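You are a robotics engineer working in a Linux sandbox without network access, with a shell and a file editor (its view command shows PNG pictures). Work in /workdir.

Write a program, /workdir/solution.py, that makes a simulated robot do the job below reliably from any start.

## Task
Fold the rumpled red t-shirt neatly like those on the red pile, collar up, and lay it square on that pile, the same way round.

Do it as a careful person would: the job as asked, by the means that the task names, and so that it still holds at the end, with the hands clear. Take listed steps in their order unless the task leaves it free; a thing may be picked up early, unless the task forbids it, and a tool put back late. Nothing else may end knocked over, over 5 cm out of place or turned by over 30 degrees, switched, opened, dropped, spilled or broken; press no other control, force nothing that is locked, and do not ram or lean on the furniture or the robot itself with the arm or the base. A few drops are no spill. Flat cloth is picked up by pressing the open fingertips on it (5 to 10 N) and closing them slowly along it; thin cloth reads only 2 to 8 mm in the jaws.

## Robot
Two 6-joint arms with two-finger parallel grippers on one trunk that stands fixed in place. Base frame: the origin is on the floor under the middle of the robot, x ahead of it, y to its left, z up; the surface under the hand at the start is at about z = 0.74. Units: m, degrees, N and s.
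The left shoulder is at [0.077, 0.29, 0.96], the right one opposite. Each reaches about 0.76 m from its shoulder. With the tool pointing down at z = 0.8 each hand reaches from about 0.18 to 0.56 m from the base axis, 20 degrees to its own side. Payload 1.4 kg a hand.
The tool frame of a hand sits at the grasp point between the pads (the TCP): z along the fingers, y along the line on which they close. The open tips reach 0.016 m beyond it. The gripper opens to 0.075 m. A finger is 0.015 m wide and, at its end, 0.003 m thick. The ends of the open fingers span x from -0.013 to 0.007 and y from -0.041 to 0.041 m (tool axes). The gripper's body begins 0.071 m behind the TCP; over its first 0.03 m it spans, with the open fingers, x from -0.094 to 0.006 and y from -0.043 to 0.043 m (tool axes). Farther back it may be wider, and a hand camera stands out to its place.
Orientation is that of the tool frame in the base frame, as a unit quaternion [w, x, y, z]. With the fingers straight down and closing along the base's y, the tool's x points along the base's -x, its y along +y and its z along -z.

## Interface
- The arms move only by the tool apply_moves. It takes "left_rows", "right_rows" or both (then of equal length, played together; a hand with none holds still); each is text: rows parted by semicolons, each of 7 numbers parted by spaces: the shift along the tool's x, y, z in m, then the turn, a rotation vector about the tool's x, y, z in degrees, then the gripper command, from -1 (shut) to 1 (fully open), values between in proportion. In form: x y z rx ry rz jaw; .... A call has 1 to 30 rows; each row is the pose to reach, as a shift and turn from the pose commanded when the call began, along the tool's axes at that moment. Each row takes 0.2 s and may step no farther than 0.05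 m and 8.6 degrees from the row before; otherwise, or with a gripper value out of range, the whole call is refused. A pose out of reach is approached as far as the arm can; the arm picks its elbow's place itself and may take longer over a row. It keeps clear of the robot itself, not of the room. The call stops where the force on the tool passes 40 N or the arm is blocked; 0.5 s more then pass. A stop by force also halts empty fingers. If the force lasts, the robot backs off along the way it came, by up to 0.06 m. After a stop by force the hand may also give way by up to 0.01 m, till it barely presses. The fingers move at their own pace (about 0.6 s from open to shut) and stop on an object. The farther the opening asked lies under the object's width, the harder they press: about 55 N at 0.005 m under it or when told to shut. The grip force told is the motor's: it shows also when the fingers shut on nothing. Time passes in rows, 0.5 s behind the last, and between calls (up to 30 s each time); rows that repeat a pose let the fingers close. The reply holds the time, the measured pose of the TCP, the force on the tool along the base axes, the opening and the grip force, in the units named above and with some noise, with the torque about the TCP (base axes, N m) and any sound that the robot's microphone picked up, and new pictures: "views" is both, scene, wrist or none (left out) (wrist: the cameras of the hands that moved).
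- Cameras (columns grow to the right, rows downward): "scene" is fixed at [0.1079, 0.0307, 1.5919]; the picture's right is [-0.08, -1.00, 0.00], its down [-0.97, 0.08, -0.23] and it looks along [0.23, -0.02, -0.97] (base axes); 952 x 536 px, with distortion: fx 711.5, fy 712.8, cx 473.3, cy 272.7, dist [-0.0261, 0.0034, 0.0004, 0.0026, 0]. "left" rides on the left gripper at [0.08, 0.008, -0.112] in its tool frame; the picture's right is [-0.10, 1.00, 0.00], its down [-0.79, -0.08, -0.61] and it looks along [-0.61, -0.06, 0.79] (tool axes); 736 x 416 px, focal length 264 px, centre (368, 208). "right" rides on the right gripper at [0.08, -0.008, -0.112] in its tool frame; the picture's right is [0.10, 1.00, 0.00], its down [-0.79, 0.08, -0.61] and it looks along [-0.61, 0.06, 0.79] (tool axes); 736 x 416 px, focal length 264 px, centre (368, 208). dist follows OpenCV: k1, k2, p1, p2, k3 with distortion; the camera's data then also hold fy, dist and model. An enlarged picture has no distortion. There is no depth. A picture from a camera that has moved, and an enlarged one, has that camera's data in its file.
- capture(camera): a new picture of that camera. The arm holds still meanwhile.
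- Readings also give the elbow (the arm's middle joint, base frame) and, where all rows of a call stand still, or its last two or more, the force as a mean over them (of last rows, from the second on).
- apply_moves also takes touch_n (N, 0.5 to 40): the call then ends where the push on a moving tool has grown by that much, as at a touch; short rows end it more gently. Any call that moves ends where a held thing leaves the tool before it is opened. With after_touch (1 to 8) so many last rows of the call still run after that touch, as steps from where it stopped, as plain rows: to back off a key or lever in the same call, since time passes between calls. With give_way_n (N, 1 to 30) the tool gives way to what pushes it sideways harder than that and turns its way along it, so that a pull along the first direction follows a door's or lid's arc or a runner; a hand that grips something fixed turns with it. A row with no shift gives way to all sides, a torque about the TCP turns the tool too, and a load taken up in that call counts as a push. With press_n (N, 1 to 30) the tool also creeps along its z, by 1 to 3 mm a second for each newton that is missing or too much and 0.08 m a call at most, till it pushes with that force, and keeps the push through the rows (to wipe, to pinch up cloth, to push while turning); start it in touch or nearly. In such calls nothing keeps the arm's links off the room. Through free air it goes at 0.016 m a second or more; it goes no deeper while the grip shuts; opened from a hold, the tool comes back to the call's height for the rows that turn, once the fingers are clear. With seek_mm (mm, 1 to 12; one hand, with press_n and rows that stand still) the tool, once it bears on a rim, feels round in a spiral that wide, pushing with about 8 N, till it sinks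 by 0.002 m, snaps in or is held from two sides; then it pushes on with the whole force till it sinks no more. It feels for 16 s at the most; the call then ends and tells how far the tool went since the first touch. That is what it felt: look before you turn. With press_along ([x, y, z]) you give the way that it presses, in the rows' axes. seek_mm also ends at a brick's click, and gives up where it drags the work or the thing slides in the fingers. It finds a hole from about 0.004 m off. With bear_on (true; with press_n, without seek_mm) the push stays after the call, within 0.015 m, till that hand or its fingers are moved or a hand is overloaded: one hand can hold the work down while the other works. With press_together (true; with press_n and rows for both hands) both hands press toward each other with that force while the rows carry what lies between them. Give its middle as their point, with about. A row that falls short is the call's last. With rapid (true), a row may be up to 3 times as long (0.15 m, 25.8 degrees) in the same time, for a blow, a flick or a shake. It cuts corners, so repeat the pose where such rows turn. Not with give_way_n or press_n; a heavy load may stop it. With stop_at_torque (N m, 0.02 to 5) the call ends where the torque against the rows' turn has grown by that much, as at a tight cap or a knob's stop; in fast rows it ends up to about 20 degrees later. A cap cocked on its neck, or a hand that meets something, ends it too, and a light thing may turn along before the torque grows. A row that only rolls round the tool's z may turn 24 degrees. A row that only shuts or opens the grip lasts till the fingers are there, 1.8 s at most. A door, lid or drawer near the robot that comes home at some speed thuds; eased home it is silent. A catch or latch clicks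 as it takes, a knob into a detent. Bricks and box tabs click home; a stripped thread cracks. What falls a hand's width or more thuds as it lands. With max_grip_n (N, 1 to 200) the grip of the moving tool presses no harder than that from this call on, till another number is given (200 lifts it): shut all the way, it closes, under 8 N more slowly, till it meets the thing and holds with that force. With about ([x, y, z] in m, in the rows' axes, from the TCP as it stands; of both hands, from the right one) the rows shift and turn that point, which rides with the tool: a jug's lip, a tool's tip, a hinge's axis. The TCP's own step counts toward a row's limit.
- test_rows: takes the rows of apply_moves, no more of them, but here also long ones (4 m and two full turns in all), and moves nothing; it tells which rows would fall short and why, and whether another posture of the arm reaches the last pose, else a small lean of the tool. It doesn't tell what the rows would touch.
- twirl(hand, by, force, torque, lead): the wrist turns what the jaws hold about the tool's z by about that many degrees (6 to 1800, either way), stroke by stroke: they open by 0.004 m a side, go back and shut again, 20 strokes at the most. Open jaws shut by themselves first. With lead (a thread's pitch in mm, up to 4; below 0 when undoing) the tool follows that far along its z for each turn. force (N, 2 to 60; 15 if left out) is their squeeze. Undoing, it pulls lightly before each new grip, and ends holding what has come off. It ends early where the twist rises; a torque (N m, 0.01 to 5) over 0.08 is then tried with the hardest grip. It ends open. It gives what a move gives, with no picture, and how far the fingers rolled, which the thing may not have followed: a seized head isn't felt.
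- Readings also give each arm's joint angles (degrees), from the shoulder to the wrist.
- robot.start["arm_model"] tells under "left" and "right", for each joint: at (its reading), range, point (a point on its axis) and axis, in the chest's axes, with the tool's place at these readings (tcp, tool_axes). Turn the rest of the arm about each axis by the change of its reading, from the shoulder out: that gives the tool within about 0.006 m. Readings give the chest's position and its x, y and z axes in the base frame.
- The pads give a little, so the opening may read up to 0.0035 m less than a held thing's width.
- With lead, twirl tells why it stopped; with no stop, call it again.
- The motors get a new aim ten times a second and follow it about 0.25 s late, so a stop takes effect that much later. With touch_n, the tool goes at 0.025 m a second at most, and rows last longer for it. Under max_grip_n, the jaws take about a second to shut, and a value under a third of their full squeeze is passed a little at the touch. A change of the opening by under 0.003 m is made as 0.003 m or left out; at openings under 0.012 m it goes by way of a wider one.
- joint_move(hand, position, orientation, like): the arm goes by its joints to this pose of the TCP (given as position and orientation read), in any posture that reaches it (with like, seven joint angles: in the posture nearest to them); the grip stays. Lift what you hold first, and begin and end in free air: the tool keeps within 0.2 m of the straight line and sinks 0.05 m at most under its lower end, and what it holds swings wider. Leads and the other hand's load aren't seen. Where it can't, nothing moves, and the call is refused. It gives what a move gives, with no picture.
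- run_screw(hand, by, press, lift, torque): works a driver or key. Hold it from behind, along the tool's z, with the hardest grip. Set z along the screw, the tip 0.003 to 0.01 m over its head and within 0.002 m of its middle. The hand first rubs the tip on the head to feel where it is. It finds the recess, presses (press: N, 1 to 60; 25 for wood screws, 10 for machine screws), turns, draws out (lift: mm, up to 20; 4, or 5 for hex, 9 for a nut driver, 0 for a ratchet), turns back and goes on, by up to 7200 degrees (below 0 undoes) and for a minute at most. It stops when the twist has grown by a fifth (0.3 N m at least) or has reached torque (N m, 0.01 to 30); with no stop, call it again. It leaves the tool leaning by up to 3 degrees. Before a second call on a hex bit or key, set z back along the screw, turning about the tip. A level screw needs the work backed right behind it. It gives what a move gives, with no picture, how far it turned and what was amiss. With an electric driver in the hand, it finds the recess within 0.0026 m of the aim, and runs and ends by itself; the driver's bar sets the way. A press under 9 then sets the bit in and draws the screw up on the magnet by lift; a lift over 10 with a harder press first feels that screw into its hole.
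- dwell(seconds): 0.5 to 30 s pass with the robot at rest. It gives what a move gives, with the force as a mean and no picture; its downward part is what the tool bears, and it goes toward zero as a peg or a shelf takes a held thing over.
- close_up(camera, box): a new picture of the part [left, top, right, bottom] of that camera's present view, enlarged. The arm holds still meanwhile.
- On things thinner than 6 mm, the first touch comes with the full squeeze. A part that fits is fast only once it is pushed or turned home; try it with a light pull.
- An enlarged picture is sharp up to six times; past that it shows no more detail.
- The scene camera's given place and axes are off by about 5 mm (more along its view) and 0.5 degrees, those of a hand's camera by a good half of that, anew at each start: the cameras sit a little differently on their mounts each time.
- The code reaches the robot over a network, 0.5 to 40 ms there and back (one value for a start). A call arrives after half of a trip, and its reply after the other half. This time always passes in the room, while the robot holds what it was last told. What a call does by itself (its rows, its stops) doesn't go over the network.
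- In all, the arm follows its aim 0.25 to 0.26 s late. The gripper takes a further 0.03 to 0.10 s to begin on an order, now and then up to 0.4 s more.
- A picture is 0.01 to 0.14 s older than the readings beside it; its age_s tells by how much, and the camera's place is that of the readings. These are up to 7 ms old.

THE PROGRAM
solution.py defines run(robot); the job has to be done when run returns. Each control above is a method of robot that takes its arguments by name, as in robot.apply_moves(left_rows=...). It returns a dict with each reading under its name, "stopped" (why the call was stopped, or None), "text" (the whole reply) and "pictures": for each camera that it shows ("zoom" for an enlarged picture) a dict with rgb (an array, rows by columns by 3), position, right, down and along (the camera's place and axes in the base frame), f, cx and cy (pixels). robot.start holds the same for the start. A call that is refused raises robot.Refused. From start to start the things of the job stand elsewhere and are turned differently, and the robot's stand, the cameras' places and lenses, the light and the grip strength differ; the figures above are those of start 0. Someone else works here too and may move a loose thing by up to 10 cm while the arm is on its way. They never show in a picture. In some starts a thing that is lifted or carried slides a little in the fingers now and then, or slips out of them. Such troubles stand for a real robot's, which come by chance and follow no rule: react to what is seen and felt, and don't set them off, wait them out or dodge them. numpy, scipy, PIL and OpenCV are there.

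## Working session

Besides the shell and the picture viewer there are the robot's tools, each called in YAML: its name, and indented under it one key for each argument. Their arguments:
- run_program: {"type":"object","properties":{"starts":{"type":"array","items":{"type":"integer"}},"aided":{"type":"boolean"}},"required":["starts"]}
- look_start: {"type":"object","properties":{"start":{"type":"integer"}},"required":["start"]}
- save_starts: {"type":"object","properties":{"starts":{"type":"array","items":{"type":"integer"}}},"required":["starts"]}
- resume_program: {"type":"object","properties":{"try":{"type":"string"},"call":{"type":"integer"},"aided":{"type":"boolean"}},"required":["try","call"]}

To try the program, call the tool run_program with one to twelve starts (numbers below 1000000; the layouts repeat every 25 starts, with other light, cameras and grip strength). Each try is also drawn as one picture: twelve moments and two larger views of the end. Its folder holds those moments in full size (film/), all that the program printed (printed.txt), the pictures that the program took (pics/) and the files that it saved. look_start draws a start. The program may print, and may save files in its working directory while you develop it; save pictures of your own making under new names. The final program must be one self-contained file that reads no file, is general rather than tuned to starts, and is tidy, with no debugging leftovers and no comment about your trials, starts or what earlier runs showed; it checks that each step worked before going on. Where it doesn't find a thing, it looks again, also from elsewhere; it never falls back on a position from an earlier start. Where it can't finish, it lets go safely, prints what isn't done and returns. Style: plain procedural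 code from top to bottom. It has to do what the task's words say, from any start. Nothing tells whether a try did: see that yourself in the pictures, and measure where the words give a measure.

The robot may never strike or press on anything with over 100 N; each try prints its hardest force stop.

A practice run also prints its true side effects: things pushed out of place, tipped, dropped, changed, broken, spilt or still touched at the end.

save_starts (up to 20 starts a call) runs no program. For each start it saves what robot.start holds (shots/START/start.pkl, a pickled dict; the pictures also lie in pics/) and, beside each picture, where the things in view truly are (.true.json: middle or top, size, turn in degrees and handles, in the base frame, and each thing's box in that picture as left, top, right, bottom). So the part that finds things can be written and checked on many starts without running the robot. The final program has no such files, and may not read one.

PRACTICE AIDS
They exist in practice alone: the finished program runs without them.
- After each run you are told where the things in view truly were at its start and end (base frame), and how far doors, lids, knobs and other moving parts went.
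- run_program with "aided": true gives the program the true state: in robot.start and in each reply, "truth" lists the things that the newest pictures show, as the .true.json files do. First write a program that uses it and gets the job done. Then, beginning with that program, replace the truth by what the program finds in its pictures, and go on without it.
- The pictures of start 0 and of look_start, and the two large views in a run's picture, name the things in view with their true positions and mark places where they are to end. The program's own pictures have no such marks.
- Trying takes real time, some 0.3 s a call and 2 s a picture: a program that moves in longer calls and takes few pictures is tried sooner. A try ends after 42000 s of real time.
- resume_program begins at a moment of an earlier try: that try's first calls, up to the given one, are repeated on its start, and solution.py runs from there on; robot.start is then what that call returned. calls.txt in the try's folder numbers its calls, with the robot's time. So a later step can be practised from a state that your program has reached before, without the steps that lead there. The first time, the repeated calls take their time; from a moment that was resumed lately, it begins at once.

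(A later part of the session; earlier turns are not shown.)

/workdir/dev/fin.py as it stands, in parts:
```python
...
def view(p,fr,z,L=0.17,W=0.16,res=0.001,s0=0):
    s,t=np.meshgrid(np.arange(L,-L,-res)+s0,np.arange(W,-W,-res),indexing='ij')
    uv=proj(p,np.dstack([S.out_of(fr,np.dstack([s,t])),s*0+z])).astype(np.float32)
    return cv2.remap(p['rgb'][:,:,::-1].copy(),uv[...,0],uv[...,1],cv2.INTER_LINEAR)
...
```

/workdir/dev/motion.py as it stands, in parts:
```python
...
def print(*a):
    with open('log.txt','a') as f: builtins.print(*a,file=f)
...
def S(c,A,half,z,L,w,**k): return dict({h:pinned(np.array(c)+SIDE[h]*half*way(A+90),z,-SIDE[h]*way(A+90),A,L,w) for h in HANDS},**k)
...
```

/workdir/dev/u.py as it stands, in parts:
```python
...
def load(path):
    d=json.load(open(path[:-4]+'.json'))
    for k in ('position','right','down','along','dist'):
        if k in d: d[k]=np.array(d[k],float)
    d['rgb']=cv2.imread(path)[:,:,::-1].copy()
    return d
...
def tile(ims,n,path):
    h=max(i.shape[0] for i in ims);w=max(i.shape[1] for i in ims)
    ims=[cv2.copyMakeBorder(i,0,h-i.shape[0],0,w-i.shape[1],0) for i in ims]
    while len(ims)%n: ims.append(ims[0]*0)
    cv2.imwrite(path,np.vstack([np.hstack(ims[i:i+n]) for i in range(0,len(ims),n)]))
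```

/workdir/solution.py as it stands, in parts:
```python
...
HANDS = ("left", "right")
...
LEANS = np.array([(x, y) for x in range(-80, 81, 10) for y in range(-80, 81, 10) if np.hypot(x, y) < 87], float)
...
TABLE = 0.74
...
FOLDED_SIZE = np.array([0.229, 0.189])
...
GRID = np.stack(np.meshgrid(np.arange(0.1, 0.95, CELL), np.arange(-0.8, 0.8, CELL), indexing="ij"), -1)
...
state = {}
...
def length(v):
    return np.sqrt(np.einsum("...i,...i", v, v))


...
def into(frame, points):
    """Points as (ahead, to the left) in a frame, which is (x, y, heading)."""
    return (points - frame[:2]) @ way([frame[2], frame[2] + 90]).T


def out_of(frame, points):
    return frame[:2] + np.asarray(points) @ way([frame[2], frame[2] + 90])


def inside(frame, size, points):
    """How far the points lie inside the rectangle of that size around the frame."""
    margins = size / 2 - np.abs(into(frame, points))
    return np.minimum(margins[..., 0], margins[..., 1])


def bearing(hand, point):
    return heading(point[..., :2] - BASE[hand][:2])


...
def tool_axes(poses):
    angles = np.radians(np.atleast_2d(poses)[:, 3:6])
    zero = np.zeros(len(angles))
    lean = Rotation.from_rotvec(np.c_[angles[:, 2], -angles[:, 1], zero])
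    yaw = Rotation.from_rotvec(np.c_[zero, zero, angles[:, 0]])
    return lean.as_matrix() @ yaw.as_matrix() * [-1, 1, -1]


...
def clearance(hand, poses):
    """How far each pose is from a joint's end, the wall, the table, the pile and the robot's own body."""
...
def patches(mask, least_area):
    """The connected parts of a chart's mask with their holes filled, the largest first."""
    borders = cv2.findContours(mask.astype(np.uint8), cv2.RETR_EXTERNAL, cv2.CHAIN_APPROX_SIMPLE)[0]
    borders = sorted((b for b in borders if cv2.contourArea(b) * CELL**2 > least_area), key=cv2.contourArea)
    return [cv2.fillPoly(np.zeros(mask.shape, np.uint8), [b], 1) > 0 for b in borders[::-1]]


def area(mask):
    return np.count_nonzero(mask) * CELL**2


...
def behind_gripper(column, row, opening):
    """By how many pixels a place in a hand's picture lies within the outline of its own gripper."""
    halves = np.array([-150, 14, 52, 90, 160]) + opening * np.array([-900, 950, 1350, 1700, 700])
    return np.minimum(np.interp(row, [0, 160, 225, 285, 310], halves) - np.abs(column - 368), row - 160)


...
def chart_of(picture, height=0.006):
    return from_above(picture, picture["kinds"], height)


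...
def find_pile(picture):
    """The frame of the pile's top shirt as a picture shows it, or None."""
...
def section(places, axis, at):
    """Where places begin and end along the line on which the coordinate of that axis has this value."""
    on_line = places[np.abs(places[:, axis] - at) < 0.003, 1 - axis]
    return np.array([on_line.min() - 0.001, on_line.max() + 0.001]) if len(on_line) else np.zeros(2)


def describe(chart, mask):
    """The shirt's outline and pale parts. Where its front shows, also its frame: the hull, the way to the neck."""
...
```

```bash
cd /workdir && grep -n "stopped in" runs/043_start513/log.txt | dev/f 700; grep -B8 -A6 -m1 "stopped in" runs/043_start513/log.txt | dev/f 220; python3 - <<'E'
import sys,glob; sys.path.insert(0,'dev')
from u import *
ims=[cv2.imread(f) for f in sorted(glob.glob('runs/043_start513/film/*.png'))]
print(ims[0].shape)
tile([cv2.resize(ims[i],(640,int(640*ims[i].shape[0]/ims[i].shape[1]))) for i in (3,4,5,7,8,9)],3,'pics/a.png')
E
```

```text
47:[3671|64.7] |l [.557 .429 .764] [-17 8 8] e=[. . .] F=[1.4 -.8 1.5] w=.0022 |r [.561 -.008 .759] [-19 19 11] e=[. . .] F=[5.4 2.9 -1.7] w=.002 ['the left forearm leant on something up to 23 N' 'stops so far: 1' 'stopped in row 18 (left hand): the arm was blocked (forearm on something outside); the commanded pose is now the measured one']
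111:[5706|138.2] |l [.616 .178 .834] [27 26 -6] e=[. . .] F=[-10.8 1.7 .9] w=.0031 |r [.278 .032 .819] [22 1 1] e=[. . .] F=[-2.3 -1.9 -.4] w=.0023 ['stops so far: 2 the hardest at 40 N' 'stopped in row 18 (left hand): the force on the tool passed its limit at 40 N (the readings are from after the stop); the commanded pose is now the measured one']
[3000|50.9] |l [.314 .329 .74] [27 -. -.] e=[. . 1] F=[-.9 -.1 7.6] w=.0329 |r [.595 .032 .741] [27 36 18] e=[. -1 2] F=[-4.4 -2.2 1.7] w=.034 
[3106|52.2] |l [.314 .328 .739] [27 -. -.] e=[. -1 3] F=[-2.7 .2 11.9] w=.0329 |r [.596 .033 .741] [27 36 18] e=[1 . 4] F=[-3.9 -2.8 2.9] w=.034 
[3195|53.4] |r [.598 .034 .74] [27 37 18] e=[3 1 5] F=[-2.2 -1.5 3.8] w=.034 
[3285|54.6] |l [.311 .327 .74] [27 -1 -1] e=[-1 -1 2] F=[-2.6 -.7 7.7] w=.0023 |r [.599 .036 .742] [27 37 20] e=[6 5 5] F=[8.5 5.6 .7] w=.0022 
[3329|55.3] |l [.314 .328 .769] [27 -. -1] e=[. -1 -1] F=[1.0 -.6 -4.3] w=.0023 |r [.592 .033 .768] [27 36 18] e=[-3 1 -2] F=[-7.2 -4.3 .9] w=.0022 
[3430|58.5] |l [.238 .412 1.099] [-21 30 10] e=[3 -2 -1] F=[.4 -1.9 -3.6] w=.0022 |r [.236 .004 1.1] [-19 20 20] e=[-. -1 -.] F=[.4 -.5 -1.7] w=.002 
[3452|59.3] |l [.238 .422 1.1] [-21 30 10] e=[2 -2 -.] F=[-.6 -2.1 -3.4] w=.0022 |r [.235 -.005 1.098] [-20 20 20] e=[-1 -1 -2] F=[1.0 2.7 2.2] w=.002 
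[3468|60.0] |l [.236 .431 1.1] [-21 30 10] e=[1 -3 -.] F=[-.3 -1.3 -3.0] w=.0022 |r [.237 -.014 1.098] [-20 20 20] e=[1 1 -2] F=[1.2 3.5 1.4] w=.002 
[3671|64.7] |l [.557 .429 .764] [-17 8 8] e=[. . .] F=[1.4 -.8 1.5] w=.0022 |r [.561 -.008 .759] [-19 19 11] e=[. . .] F=[5.4 2.9 -1.7] w=.002 ['the left forearm leant on something up to 23 N' 'stops so far: 1' 'stopped 
[3737|68.8] |l [.197 .56 .955] [-8 1 1] e=[-3 . -5] F=[2.6 3.5 .6] w=.0342 |r [.136 -.583 .965] [-19 -. -.] e=[-4 -3 5] F=[2.3 -5.6 1.8] w=.034 ['stops so far: 1']
[3737|68.8] !! resync left [-.003 . -.005 -.075 .859 .742 -.001]
[3737|68.8] !! resync right [-.004 -.003 .005 -.229 -.076 -.452 -.001]
[3739|68.8] strip? [.506 .244 15.401] [.508 .22 3.069] widths [.306 .312 .322 .322 .325 .327 .385 .396 .335 .265 .155 .033] ends [-.252 .091] neck None [1472 1037 183]
[3739|68.8] HEM {'left': ([.288 .351]) 'right': ([.292 .063])} 2.3259705324488372e-05
[3739|68.8] plan [.29 .207 .836] -> [.24 .1 7.5] side 1 cost .4
(400, 640, 3)
```

View /workdir/pics/a.png

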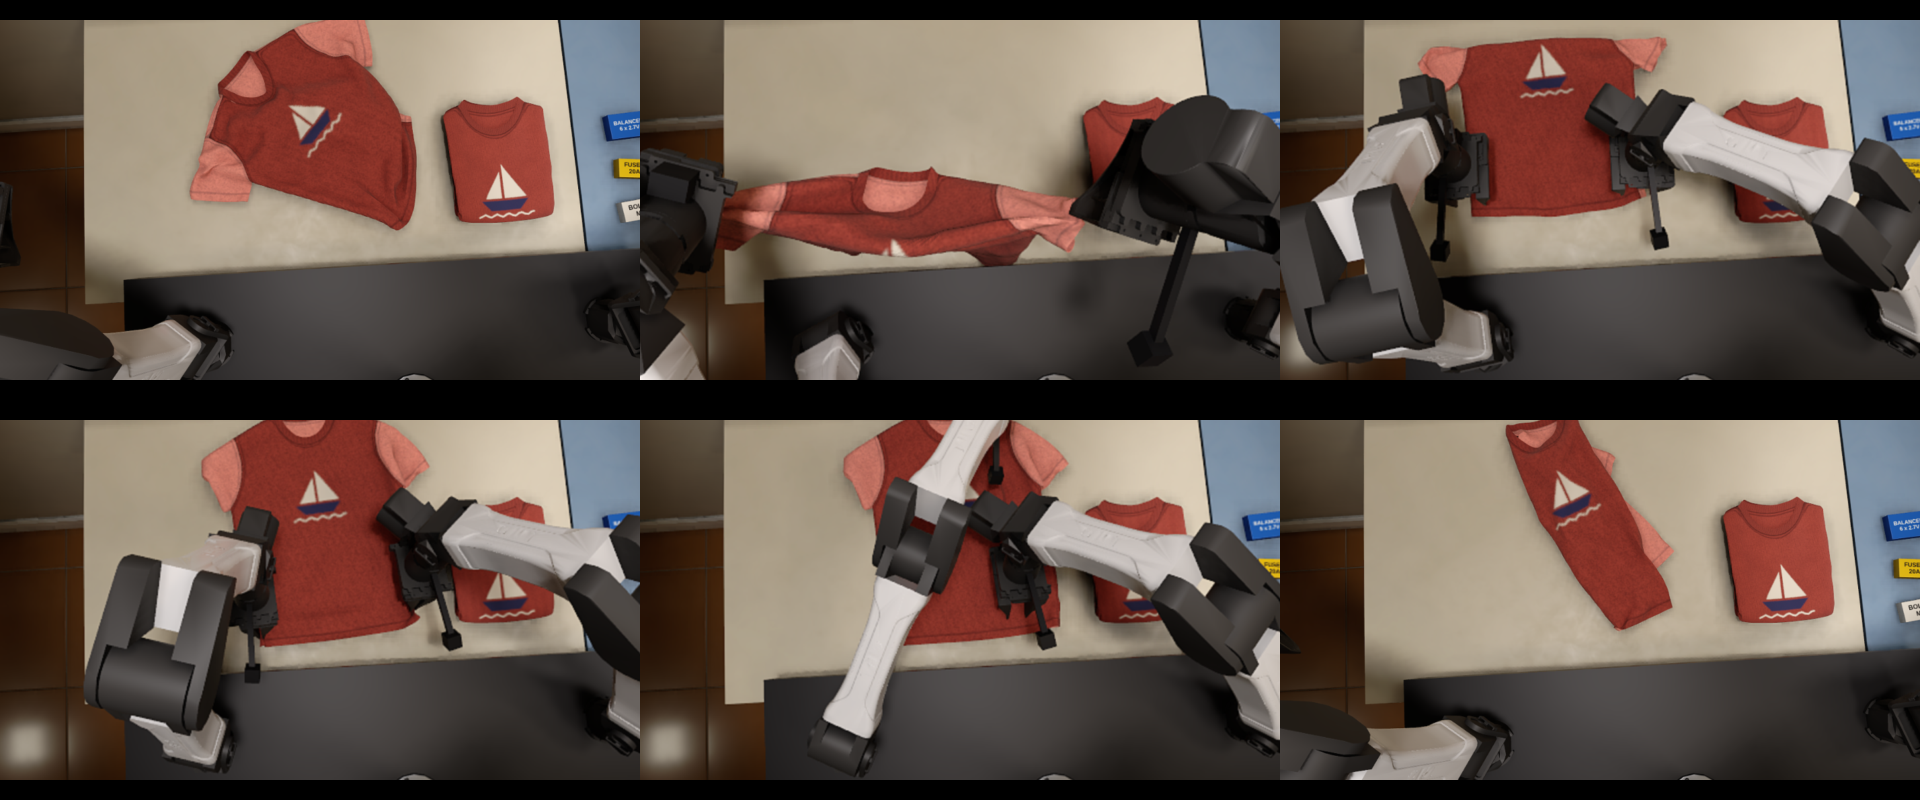

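```bash
cd /workdir && grep -h " table " runs/04[03]*/log.txt | dev/f; python3 - <<'E'
import sys,glob; sys.path.insert(0,'dev')
from u import *
tile([cv2.imread(f) for f in ['runs/043_start513/pics/002_scene.png','runs/043_start300/pics/002_scene.png']],2,'pics/a.png')
E
```

```text
[50|13.8] pile [.385 -.249 .372] table [.437 .034 .372] [-.053 -.282]
[13|3.0] pile [.436 -.446 2.662] table [.5 -.149 .662] [-.067 -.296]
[9|2.8] pile [.435 -.399 1.752] table [.5 -.111 .252] [-.066 -.287]
[9|2.8] pile [.427 -.345 1.872] table [.491 -.049 -.128] [-.063 -.296]
[8|2.8] pile [.429 -.201 1.675] table [.494 .091 -.325] [-.063 -.292]
[9|2.8] pile [.379 -.336 2.217] table [.433 -.052 .217] [-.055 -.284]
[54|8.8] pile [.322 -.288 .115] table [.383 -.007 .115] [-.062 -.281]
[16|2.8] pile [.372 -.24 2.945] table [.423 .053 .445] [-.053 -.292]
[21|3.2] pile [.654 .028 46.941] table [.493 .28 44.941] [-.063 -.292]
[20|2.8] pile [.385 -.251 2.687] table [.445 .042 .187] [-.061 -.292]
[19|2.8] pile [.434 -.405 2.319] table [.496 -.113 -.181] [-.061 -.292]
[14|2.8] pile [.427 -.346 1.745] table [.488 -.054 -.255] [-.059 -.292]
[14|3.0] pile [.426 -.444 2.19] table [.488 -.152 .19] [-.063 -.292]
[16|2.8] pile [.423 -.185 1.925] table [.483 .111 .425] [-.062 -.295]
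[17|3.2] pile [.335 -.183 1.886] table [.475 .113 -.114] [-.139 -.296]
[21|3.2] pile [.441 -.484 1.945] table [.504 -.188 .445] [-.066 -.295]
[19|2.8] pile [.38 -.344 1.02] table [.445 -.049 -.48] [-.062 -.295]
[23|2.8] pile [.383 -.247 .873] table [.444 .047 -.127] [-.061 -.295]
```

View /workdir/pics/a.png

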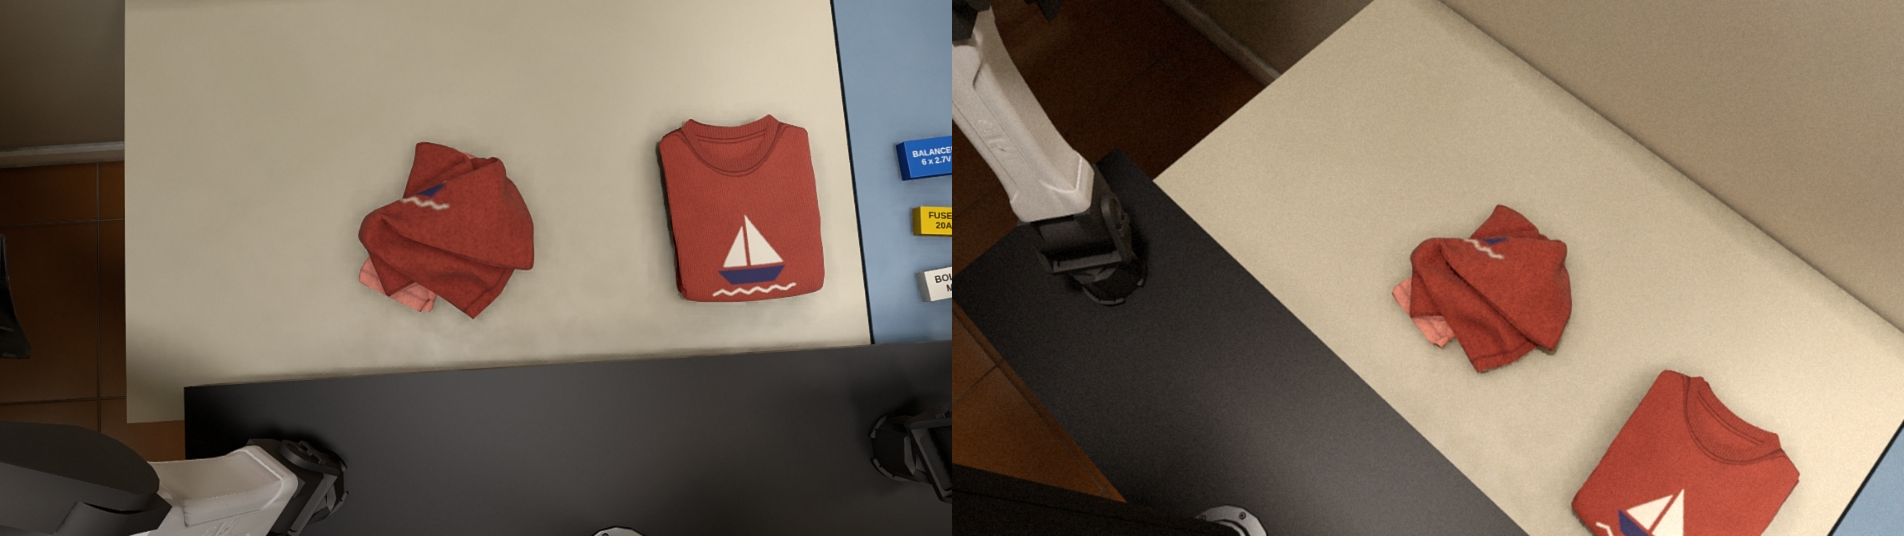

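```bash
cd /workdir && cat > /tmp/rep.py <<'E'
import sys; sys.path.insert(0,'/workdir/dev'); sys.path.insert(0,'/workdir')
from u import *
import solution as S, fin
ims=[]
for k in sorted(glob.glob('/workdir/runs/043_*/k*final.pkl')):
    d=pickle.load(open(k,'rb')); S.state.clear(); S.state.update(d['state'])
    fr=S.find_pile(d['before'])
    a,b=[fin.view(d[n],fr,0.74,0.25,0.3,0.0015) for n in ('before','after')]
    g=[cv2.cvtColor(x,cv2.COLOR_BGR2GRAY) for x in (a,b)]
    ims.append(np.dstack([g[0],g[0],g[1]]))
    print(k[23:26],S.into(S.state['pile'],fr[:2]),round(fr[2]-S.state['pile'][2],1),S.into(fr,d['before']['position'][:2]),d['before']['position'][2].round(2),d['after']['position']-d['before']['position'])
tile(ims,4,'/workdir/pics/a.png')
E
python3 /tmp/rep.py
```

```text
300 [0.003 0.005] -2.4 [-0.071 -0.008] 1.16 [-0.001  0.001  0.   ]
302 [ 0.003 -0.009] -3.0 [-0.213 -0.003] 1.12 [-0.002  0.001 -0.   ]
309 [-0.006 -0.002] -2.2 [-0.201 -0.004] 1.12 [-0.002 -0.004  0.005]
401 [0.022 0.024] -4.4 [-0.23  -0.039] 1.12 [ 0.    -0.003  0.001]
405 [0.012 0.033] -4.9 [-0.218 -0.052] 1.12 [ 0.001  0.001 -0.   ]
411 [0.015 0.002] -0.9 [-0.23  -0.007] 1.12 [-0.     0.006  0.002]
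504 [ 0.012 -0.016] 1.4 [-0.222  0.02 ] 1.12 [-0.     0.     0.001]
512 [ 0.005 -0.01 ] -1.7 [-0.074  0.006] 1.16 [-0.001  0.003  0.002]
513 [-0.    -0.029] 1.9 [-0.205  0.044] 1.13 [-0.001 -0.011 -0.009]
608 [-0.021 -0.023] 1.2 [-0.187  0.027] 1.12 [ 0.001 -0.     0.   ]
615 [0.004 0.   ] -0.5 [-0.212 -0.002] 1.12 [-0.    -0.001 -0.002]
621 [-0.014  0.003] -1.5 [-0.194 -0.01 ] 1.12 [ 0.001 -0.001  0.004]
```

View /workdir/pics/a.png

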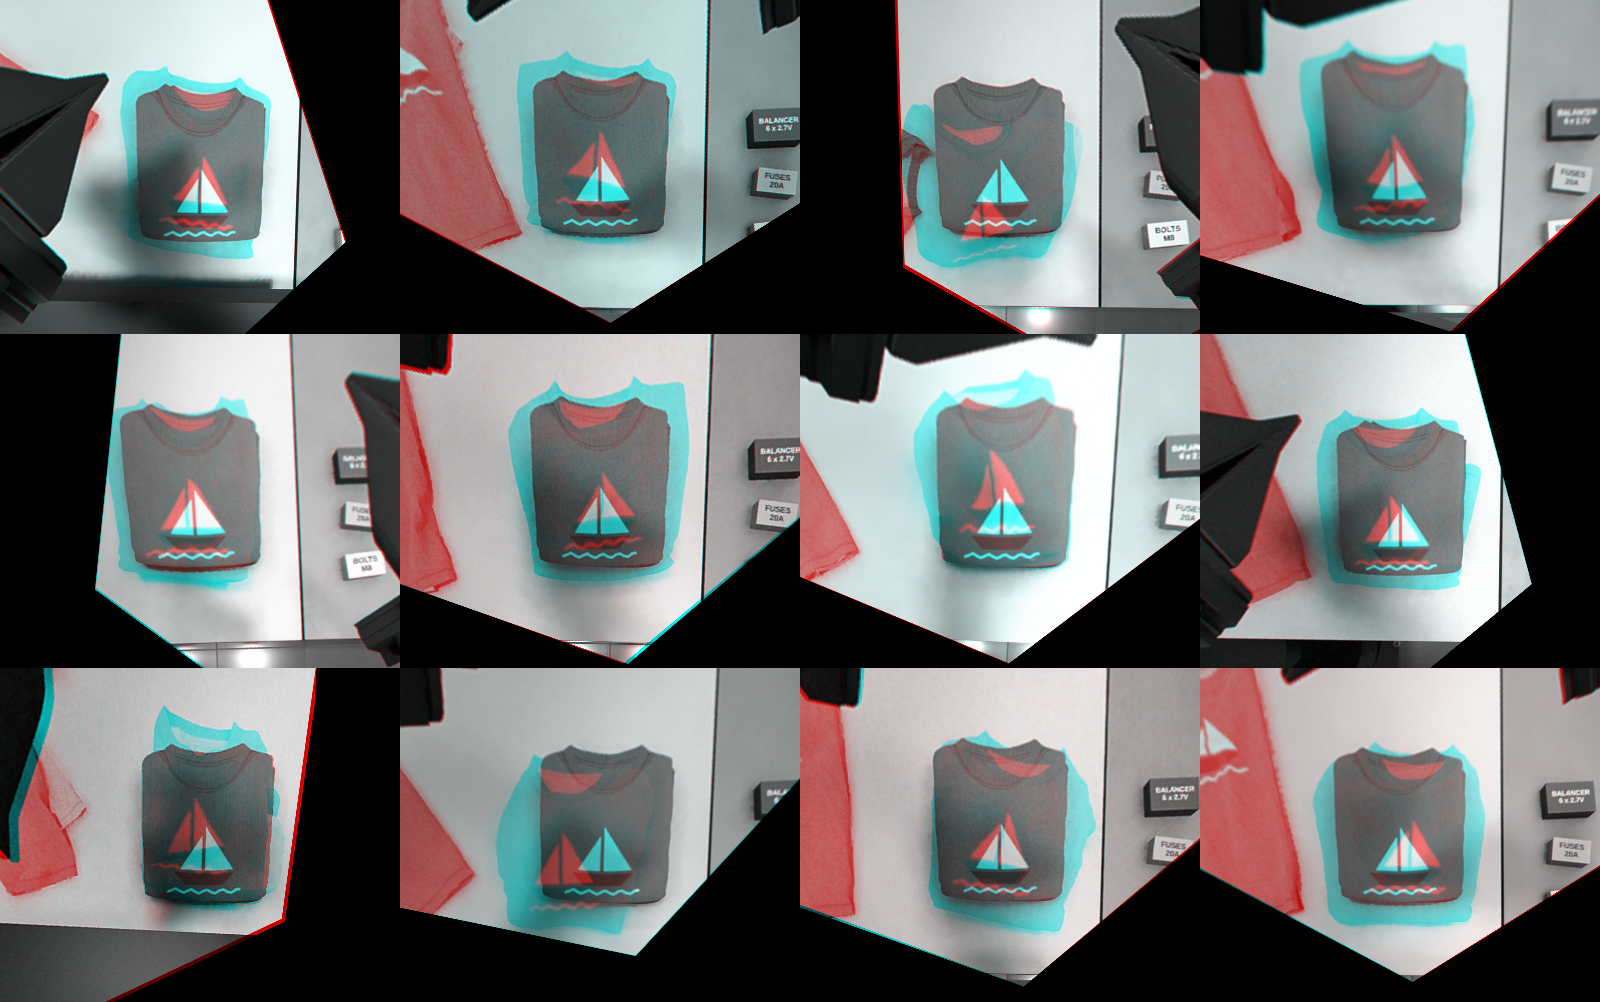

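```bash
cd /workdir && python3 -c "
import json
for n in (19,1,12):
  for t in json.load(open(f'shots/{n}/pics/000_scene.true.json'))['things']:
    if 'folded' in t['name']: print(t)
"; cat > /tmp/rep.py <<'E'
import sys; sys.path.insert(0,'/workdir/dev'); sys.path.insert(0,'/workdir')
from u import *
import solution as S, fin
ims=[]
for k in sorted(glob.glob('/workdir/runs/043_*/k*final.pkl')):
    d=pickle.load(open(k,'rb')); S.state.clear(); S.state.update(d['state'])
    fr=S.find_pile(d['before']); o=[]
    for n,h in (('before',0.034),('after',0.052)):
        c=S.chart_of(d[n],h); m=[p for p in S.patches((c>=S.PALE)&(S.inside(fr,S.FOLDED_SIZE,S.GRID)>-0.05),0.01)][0]
        P=S.into(fr,S.GRID[m]); 
        o+=[(np.r_[P[:,0].min(),P[:,0].max(),P[:,1].min(),P[:,1].max()]*1000).round().astype(int),[round(1000*np.ptp(S.section(P,0,a))) for a in (-0.08,0,0.06)],round(S.area(m)/np.prod(np.ptp(P,axis=0)+0.002),2)]
    sh=S.describe(c,m)
    print(k[23:26],*o,(S.into(fr,sh['frame'][:2])*1000).round(),round(sh['frame'][2]-fr[2]),None if sh['neck'] is None else (S.into(fr,sh['neck'])*1000).round(),[len(p) for p in sh['pale']])
E
python3 /tmp/rep.py | dev/f
```

```text
{'name': 'folded red t-shirt', 'centre': [0.658, 0.026, 0.771], 'size': [0.189, 0.229, 0.021], 'yaw': -44.0, 'tilt': 0, 'foot_top_z': [0.761, 0.782], 'box': [564, 37, 757, 214]}
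{'name': 'folded red t-shirt', 'centre': [0.383, -0.247, 0.771], 'size': [0.189, 0.229, 0.021], 'yaw': -89.0, 'tilt': 0, 'foot_top_z': [0.761, 0.782], 'box': [668, 209, 817, 341]}
{'name': 'folded red t-shirt', 'centre': [0.394, -0.254, 0.75], 'size': [0.189, 0.229, 0.021], 'yaw': -91.0, 'tilt': 0, 'foot_top_z': [0.738, 0.762], 'box': [666, 289, 675, 334]}
{'name': 'folded red t-shirt', 'centre': [0.433, -0.197, 0.771], 'size': [0.189, 0.229, 0.021], 'yaw': -89.0, 'tilt': 0, 'foot_top_z': [0.761, 0.782], 'box': [618, 265, 726, 416]}
{'name': 'folded red t-shirt', 'centre': [0.444, -0.204, 0.75], 'size': [0.189, 0.229, 0.021], 'yaw': -91.0, 'tilt': 0, 'foot_top_z': [0.738, 0.762], 'box': [652, 266, 727, 359]}
300 [-109 107 -89 88] [168 176 178] .9 [-129 121 -93 104] [176 182 196] .83 [-66 4] -7 [80 -7] []
302 [-112 112 -93 93] [174 182 186] .89 [-120 120 -97 107] [178 192 204] .84 [-57 11] -13 [82 -12] []
309 [-110 105 -88 90] [169 177 177] .9 [-157 86 -105 129] [208 237 166] .8 [-127 21] 14 [15 30] [106]
401 [-111 134 -95 104] [176 188 196] .88 [-127 128 -103 125] [184 208 222] .8 [-65 10] 3 None [1856]
405 [-113 112 -87 105] [176 184 190] .87 [-136 103 -86 113] [184 196 188] .86 [-77 8] 2 [76 16] []
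411 [-112 123 -96 96] [176 184 192] .88 [-135 130 -115 119] [190 222 232] .81 [-67 -4] 8 None [1727 379]
504 [-111 120 -100 89] [176 185 189] .89 [-120 132 -93 115] [176 200 207] .82 [-48 5] 7 None [1510 89]
512 [-109 103 -90 88] [168 176 180] .91 [-125 113 -103 111] [182 210 194] .83 [-74 14] 1 [76 19] []
513 [-111 107 -97 84] [170 177 181] .9 [-118 138 -104 82] [181 177 171] .81 [-56 9] 7 None [1056 529]
608 [-111 105 -98 85] [174 180 182] .9 [-153 90 -91 138] [216 220 192] .81 [-101 53] 3 [40 43] [188 88]
615 [-109 114 -93 93] [172 180 184] .88 [-153 104 -122 92] [192 208 184] .78 [-78 7] -10 [55 -26] [170 111]
621 [-110 100 -89 91] [172 178 182] .91 [-141 91 -110 110] [198 220 192] .86 [-78 -13] 0 [57 -17] [181]
```

```bash
cd /workdir && tail -45 runs/032_start100/solution.py | cut -c1-200; ls runs/032_start100/pics/*.png runs/032_start100/film | tr '\n' ' '; python3 - <<'E'
import sys,glob; sys.path.insert(0,'dev')
from u import *
fs=sorted(glob.glob('runs/032_start100/pics/*.png'))[-6:]
tile([cv2.resize(cv2.imread(f),(600,340)) for f in fs],3,'pics/a.png')
E
```

```text
import sys; sys.path.insert(0,'/workdir/dev')
from motion import *
from motion import print
DRY=[[[0.61,0.25],[0.61,-0.05],[0.3,-0.12],[0.3,0.3],[0.48,0.15],[0.4,0.09]]]
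def run(robot):
    init(robot); A=59; a=way(A);  W=[dict(left=WAIT['left'](),right=WAIT['right'](30))]
    mid=np.array([0.424,0.065]); b=0.068
    plough(mid,A,b,0.045,0.005); L=40
    move(S(mid+0.015*a,A,b,0.05,L,0),S(mid+0.06*a,A,b,0.12,L,0),S(mid+0.12*a,A,b,0.15,L,0)); snap('left')
    move(S(mid+0.06*a,A,b,0.135,L,0),S(mid-0.06*a,A,b,0.05,L,0,step=0.03),S(mid-0.1*a,A,b,0.025,L,0))
    e=mid-0.1*a
    move(S(e,A,b,0.03,L,0.025,rows=2),S(e,A,0.11,0.045,L,0.025,rows=3),S(e,A,0.14,0.12,20,0.025),*W); c,n,m=snap()
    g=n-0.055*a; b=0.062
    plough(g,A,b,0.06,0.009,6); snap('left'); snap('right')
    y=-0.297; d=b; L=30
    move(S(g-0.02*a,A,d,0.07,L,0),S(g-0.12*a,A,d,0.24,L,0)); snap('left')
    move(S([0.3,-0.12],25,d,0.27,L,0),S([0.23,y],0,d,0.27,L,0),S([0.225,y],0,d,0.25,L,0,rows=2))
    move(S([0.225,y],0,d,0.215,L,0),S([0.35,y],0,d,0.1,L,0,step=0.03),S([0.395,y],0,d,0.066,L,0))
    move(S([0.395,y],0,d,0.072,L,0.025,rows=2),S([0.395,y],0,0.11,0.085,L,0.025,rows=4),S([0.39,y],0,0.15,0.15,40,0.025),dict(left=aloft('left',[0.4,0.1],0.25,-30,0.03),right=aloft('right',[0.3,-0.6],
    robot.close_up(camera='scene',box=[500,140,880,410])
runs/032_start100/pics/053_scene.png runs/032_start100/pics/059_left.png runs/032_start100/pics/063_scene.png  runs/032_start100/film: 00_78s.png 01_78s.png 02_78s.png 03_83s.png 04_83s.png 05_89s.png 06_89s.png 07_94s.png 08_94s.png 09_94s.png 10_94s.png 11_94s.png 
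```

View /workdir/pics/a.png

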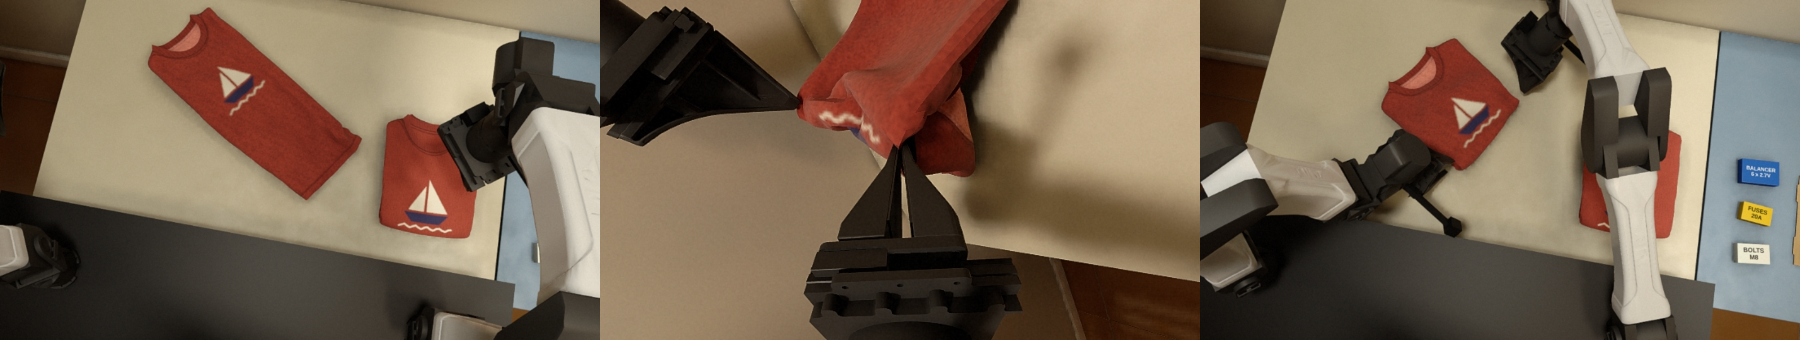

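```bash
cd /workdir && cat > /tmp/ov.py <<'E'
import sys; sys.path.insert(0,'/workdir/dev'); sys.path.insert(0,'/workdir')
from u import *
import solution as S
from solution import *
def ov(hand, frame, size):
    place, view, focal = state["mounts"][hand]
    leans = LEANS
    yaws = bearing(hand, frame) + np.arange(-105, 106, 15)
    poses = np.array([(0, 0, 0, yaw, *lean, 0) for yaw in yaws for lean in leans])
    axes = tool_axes(poses)
    marks = out_of(frame, [size * (i, j) for i in np.linspace(-0.5, 0.5, 5) for j in np.linspace(-0.5, 0.5, 5)])
    for back, height in ((0,0.3),(0,0.36),(0, 0.42),(0.07,0.3),(0.07,0.36), (0.07, 0.42),(0.14,0.34), (0.14, 0.4), (0.21, 0.38)):
        eye = np.r_[out_of(frame, [-back, 0]), TABLE + height]
        x, y, depth = np.moveaxis((np.c_[marks, np.full(len(marks), TABLE + 0.04)] - eye) @ axes @ view.T, -1, 0)
        column, row = 368 + focal * x / np.maximum(depth, 0.01), 208 + focal * y / np.maximum(depth, 0.01)
        free = np.min([-behind_gripper(column, row, 0), row, 416 - row, 350 - np.abs(column - 368)], (0, 2))
        poses[:, :3] = eye - axes @ place
        cost = np.maximum(22 - free, 0) / 5 + np.maximum(0.015 - clearance(hand, poses), 0) * 2000
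        cost += length(poses[:, 4:6]) / 60
        i=cost.argmin(); print('  ',back,height,cost[i].round(1),free[i].round(),poses[i,3:6].round(),end=';')
    print()
for n in (300,302,411,309):
    d=pickle.load(open(glob.glob(f'/workdir/runs/043_start{n}/k*final.pkl')[0],'rb')); state.clear(); state.update(d['state'])
    for h in HANDS: print(n,h); ov(h,state['pile'],FOLDED_SIZE+0.04)
E
python3 /tmp/ov.py | dev/f 500
```

```text
300 left
 0 .3 128.3 -218.0 [-171 40 -40]; 0 .36 135.8 -123.0 [-171 40 -40]; 0 .42 163.3 -116.0 [-171 50 -40]; .07 .3 91.4 -143.0 [39 -10 -50]; .07 .36 101.0 -164.0 [39 -10 -60]; .07 .42 124.4 -98.0 [39 -10 -60]; .14 .34 21.0 -79.0 [39 10 -50]; .14 .4 47.1 -169.0 [39 10 -60]; .21 .38 7.6 -12.0 [39 20 -40];
300 right
 0 .3 14.0 -46.0 [-102 10 20]; 0 .36 9.3 -23.0 [-87 . 20]; 0 .42 5.9 -5.0 [108 30 -10]; .07 .3 11.4 -32.0 [-102 30 20]; .07 .36 9.5 -22.0 [108 40 -10]; .07 .42 4.8 2.0 [108 40 -10]; .14 .34 8.4 -16.0 [108 50 -10]; .14 .4 4.4 4.0 [108 50 -10]; .21 .38 70.8 9.0 [-42 -10 -10];
302 left
 0 .3 85.2 -125.0 [-165 40 -30]; 0 .36 99.2 -194.0 [-165 50 -40]; 0 .42 119.4 -118.0 [-165 50 -40]; .07 .3 40.8 -138.0 [45 . -50]; .07 .36 61.3 -192.0 [45 . -60]; .07 .42 86.1 -123.0 [45 . -60]; .14 .34 13.4 -41.0 [45 20 -40]; .14 .4 17.0 -17.0 [45 20 -40]; .21 .38 2.7 13.0 [45 30 -40];
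302 right
 0 .3 11.6 -34.0 [86 -10 -20]; 0 .36 9.1 -21.0 [-94 20 20]; 0 .42 6.0 -5.0 [86 30 -20]; .07 .3 11.0 -31.0 [-94 10 20]; .07 .36 8.6 -18.0 [-94 30 20]; .07 .42 4.9 1.0 [-49 10 40]; .14 .34 8.5 -16.0 [101 50 -10]; .14 .4 4.8 2.0 [101 50 -10]; .21 .38 2.8 13.0 [86 60 -20];
411 left
 0 .3 317.2 -124.0 [-165 40 -30]; 0 .36 329.3 -192.0 [-165 50 -40]; 0 .42 343.2 -114.0 [-165 50 -40]; .07 .3 268.0 -138.0 [45 . -50]; .07 .36 284.4 -90.0 [45 . -50]; .07 .42 303.6 -123.0 [45 . -60]; .14 .34 174.9 -124.0 [45 20 -50]; .14 .4 202.3 -94.0 [45 10 -60]; .21 .38 108.6 -134.0 [45 30 -60];
411 right
 0 .3 10.8 -30.0 [-97 10 20]; 0 .36 9.7 -24.0 [-97 20 20]; 0 .42 7.6 -13.0 [68 20 -30]; .07 .3 10.3 -28.0 [83 -10 -20]; .07 .36 9.6 -24.0 [-97 10 20]; .07 .42 5.6 -2.0 [38 10 -40]; .14 .34 8.8 -20.0 [-22 -10 -20]; .14 .4 4.4 4.0 [38 20 -40]; .21 .38 3.1 8.0 [-22 . -20];
309 left
 0 .3 147.6 -143.0 [-130 50 .]; 0 .36 152.9 -130.0 [-130 60 .]; 0 .42 177.9 -80.0 [-130 60 .]; .07 .3 122.8 -176.0 [80 30 -40]; .07 .36 131.1 -123.0 [80 30 -50]; .07 .42 161.5 -161.0 [80 30 -60]; .14 .34 53.0 -121.0 [80 40 -40]; .14 .4 83.4 -79.0 [80 40 -40]; .21 .38 24.4 -64.0 [80 50 -30];
309 right
 0 .3 197.8 -117.0 [134 50 .]; 0 .36 206.1 -126.0 [134 60 .]; 0 .42 235.0 -107.0 [134 60 .]; .07 .3 32.0 -62.0 [134 50 10]; .07 .36 47.2 -74.0 [134 60 10]; .07 .42 79.5 -40.0 [134 60 10]; .14 .34 11.3 -30.0 [-76 30 50]; .14 .4 6.7 -7.0 [119 60 10]; .21 .38 2.7 14.0 [119 60 20];
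```

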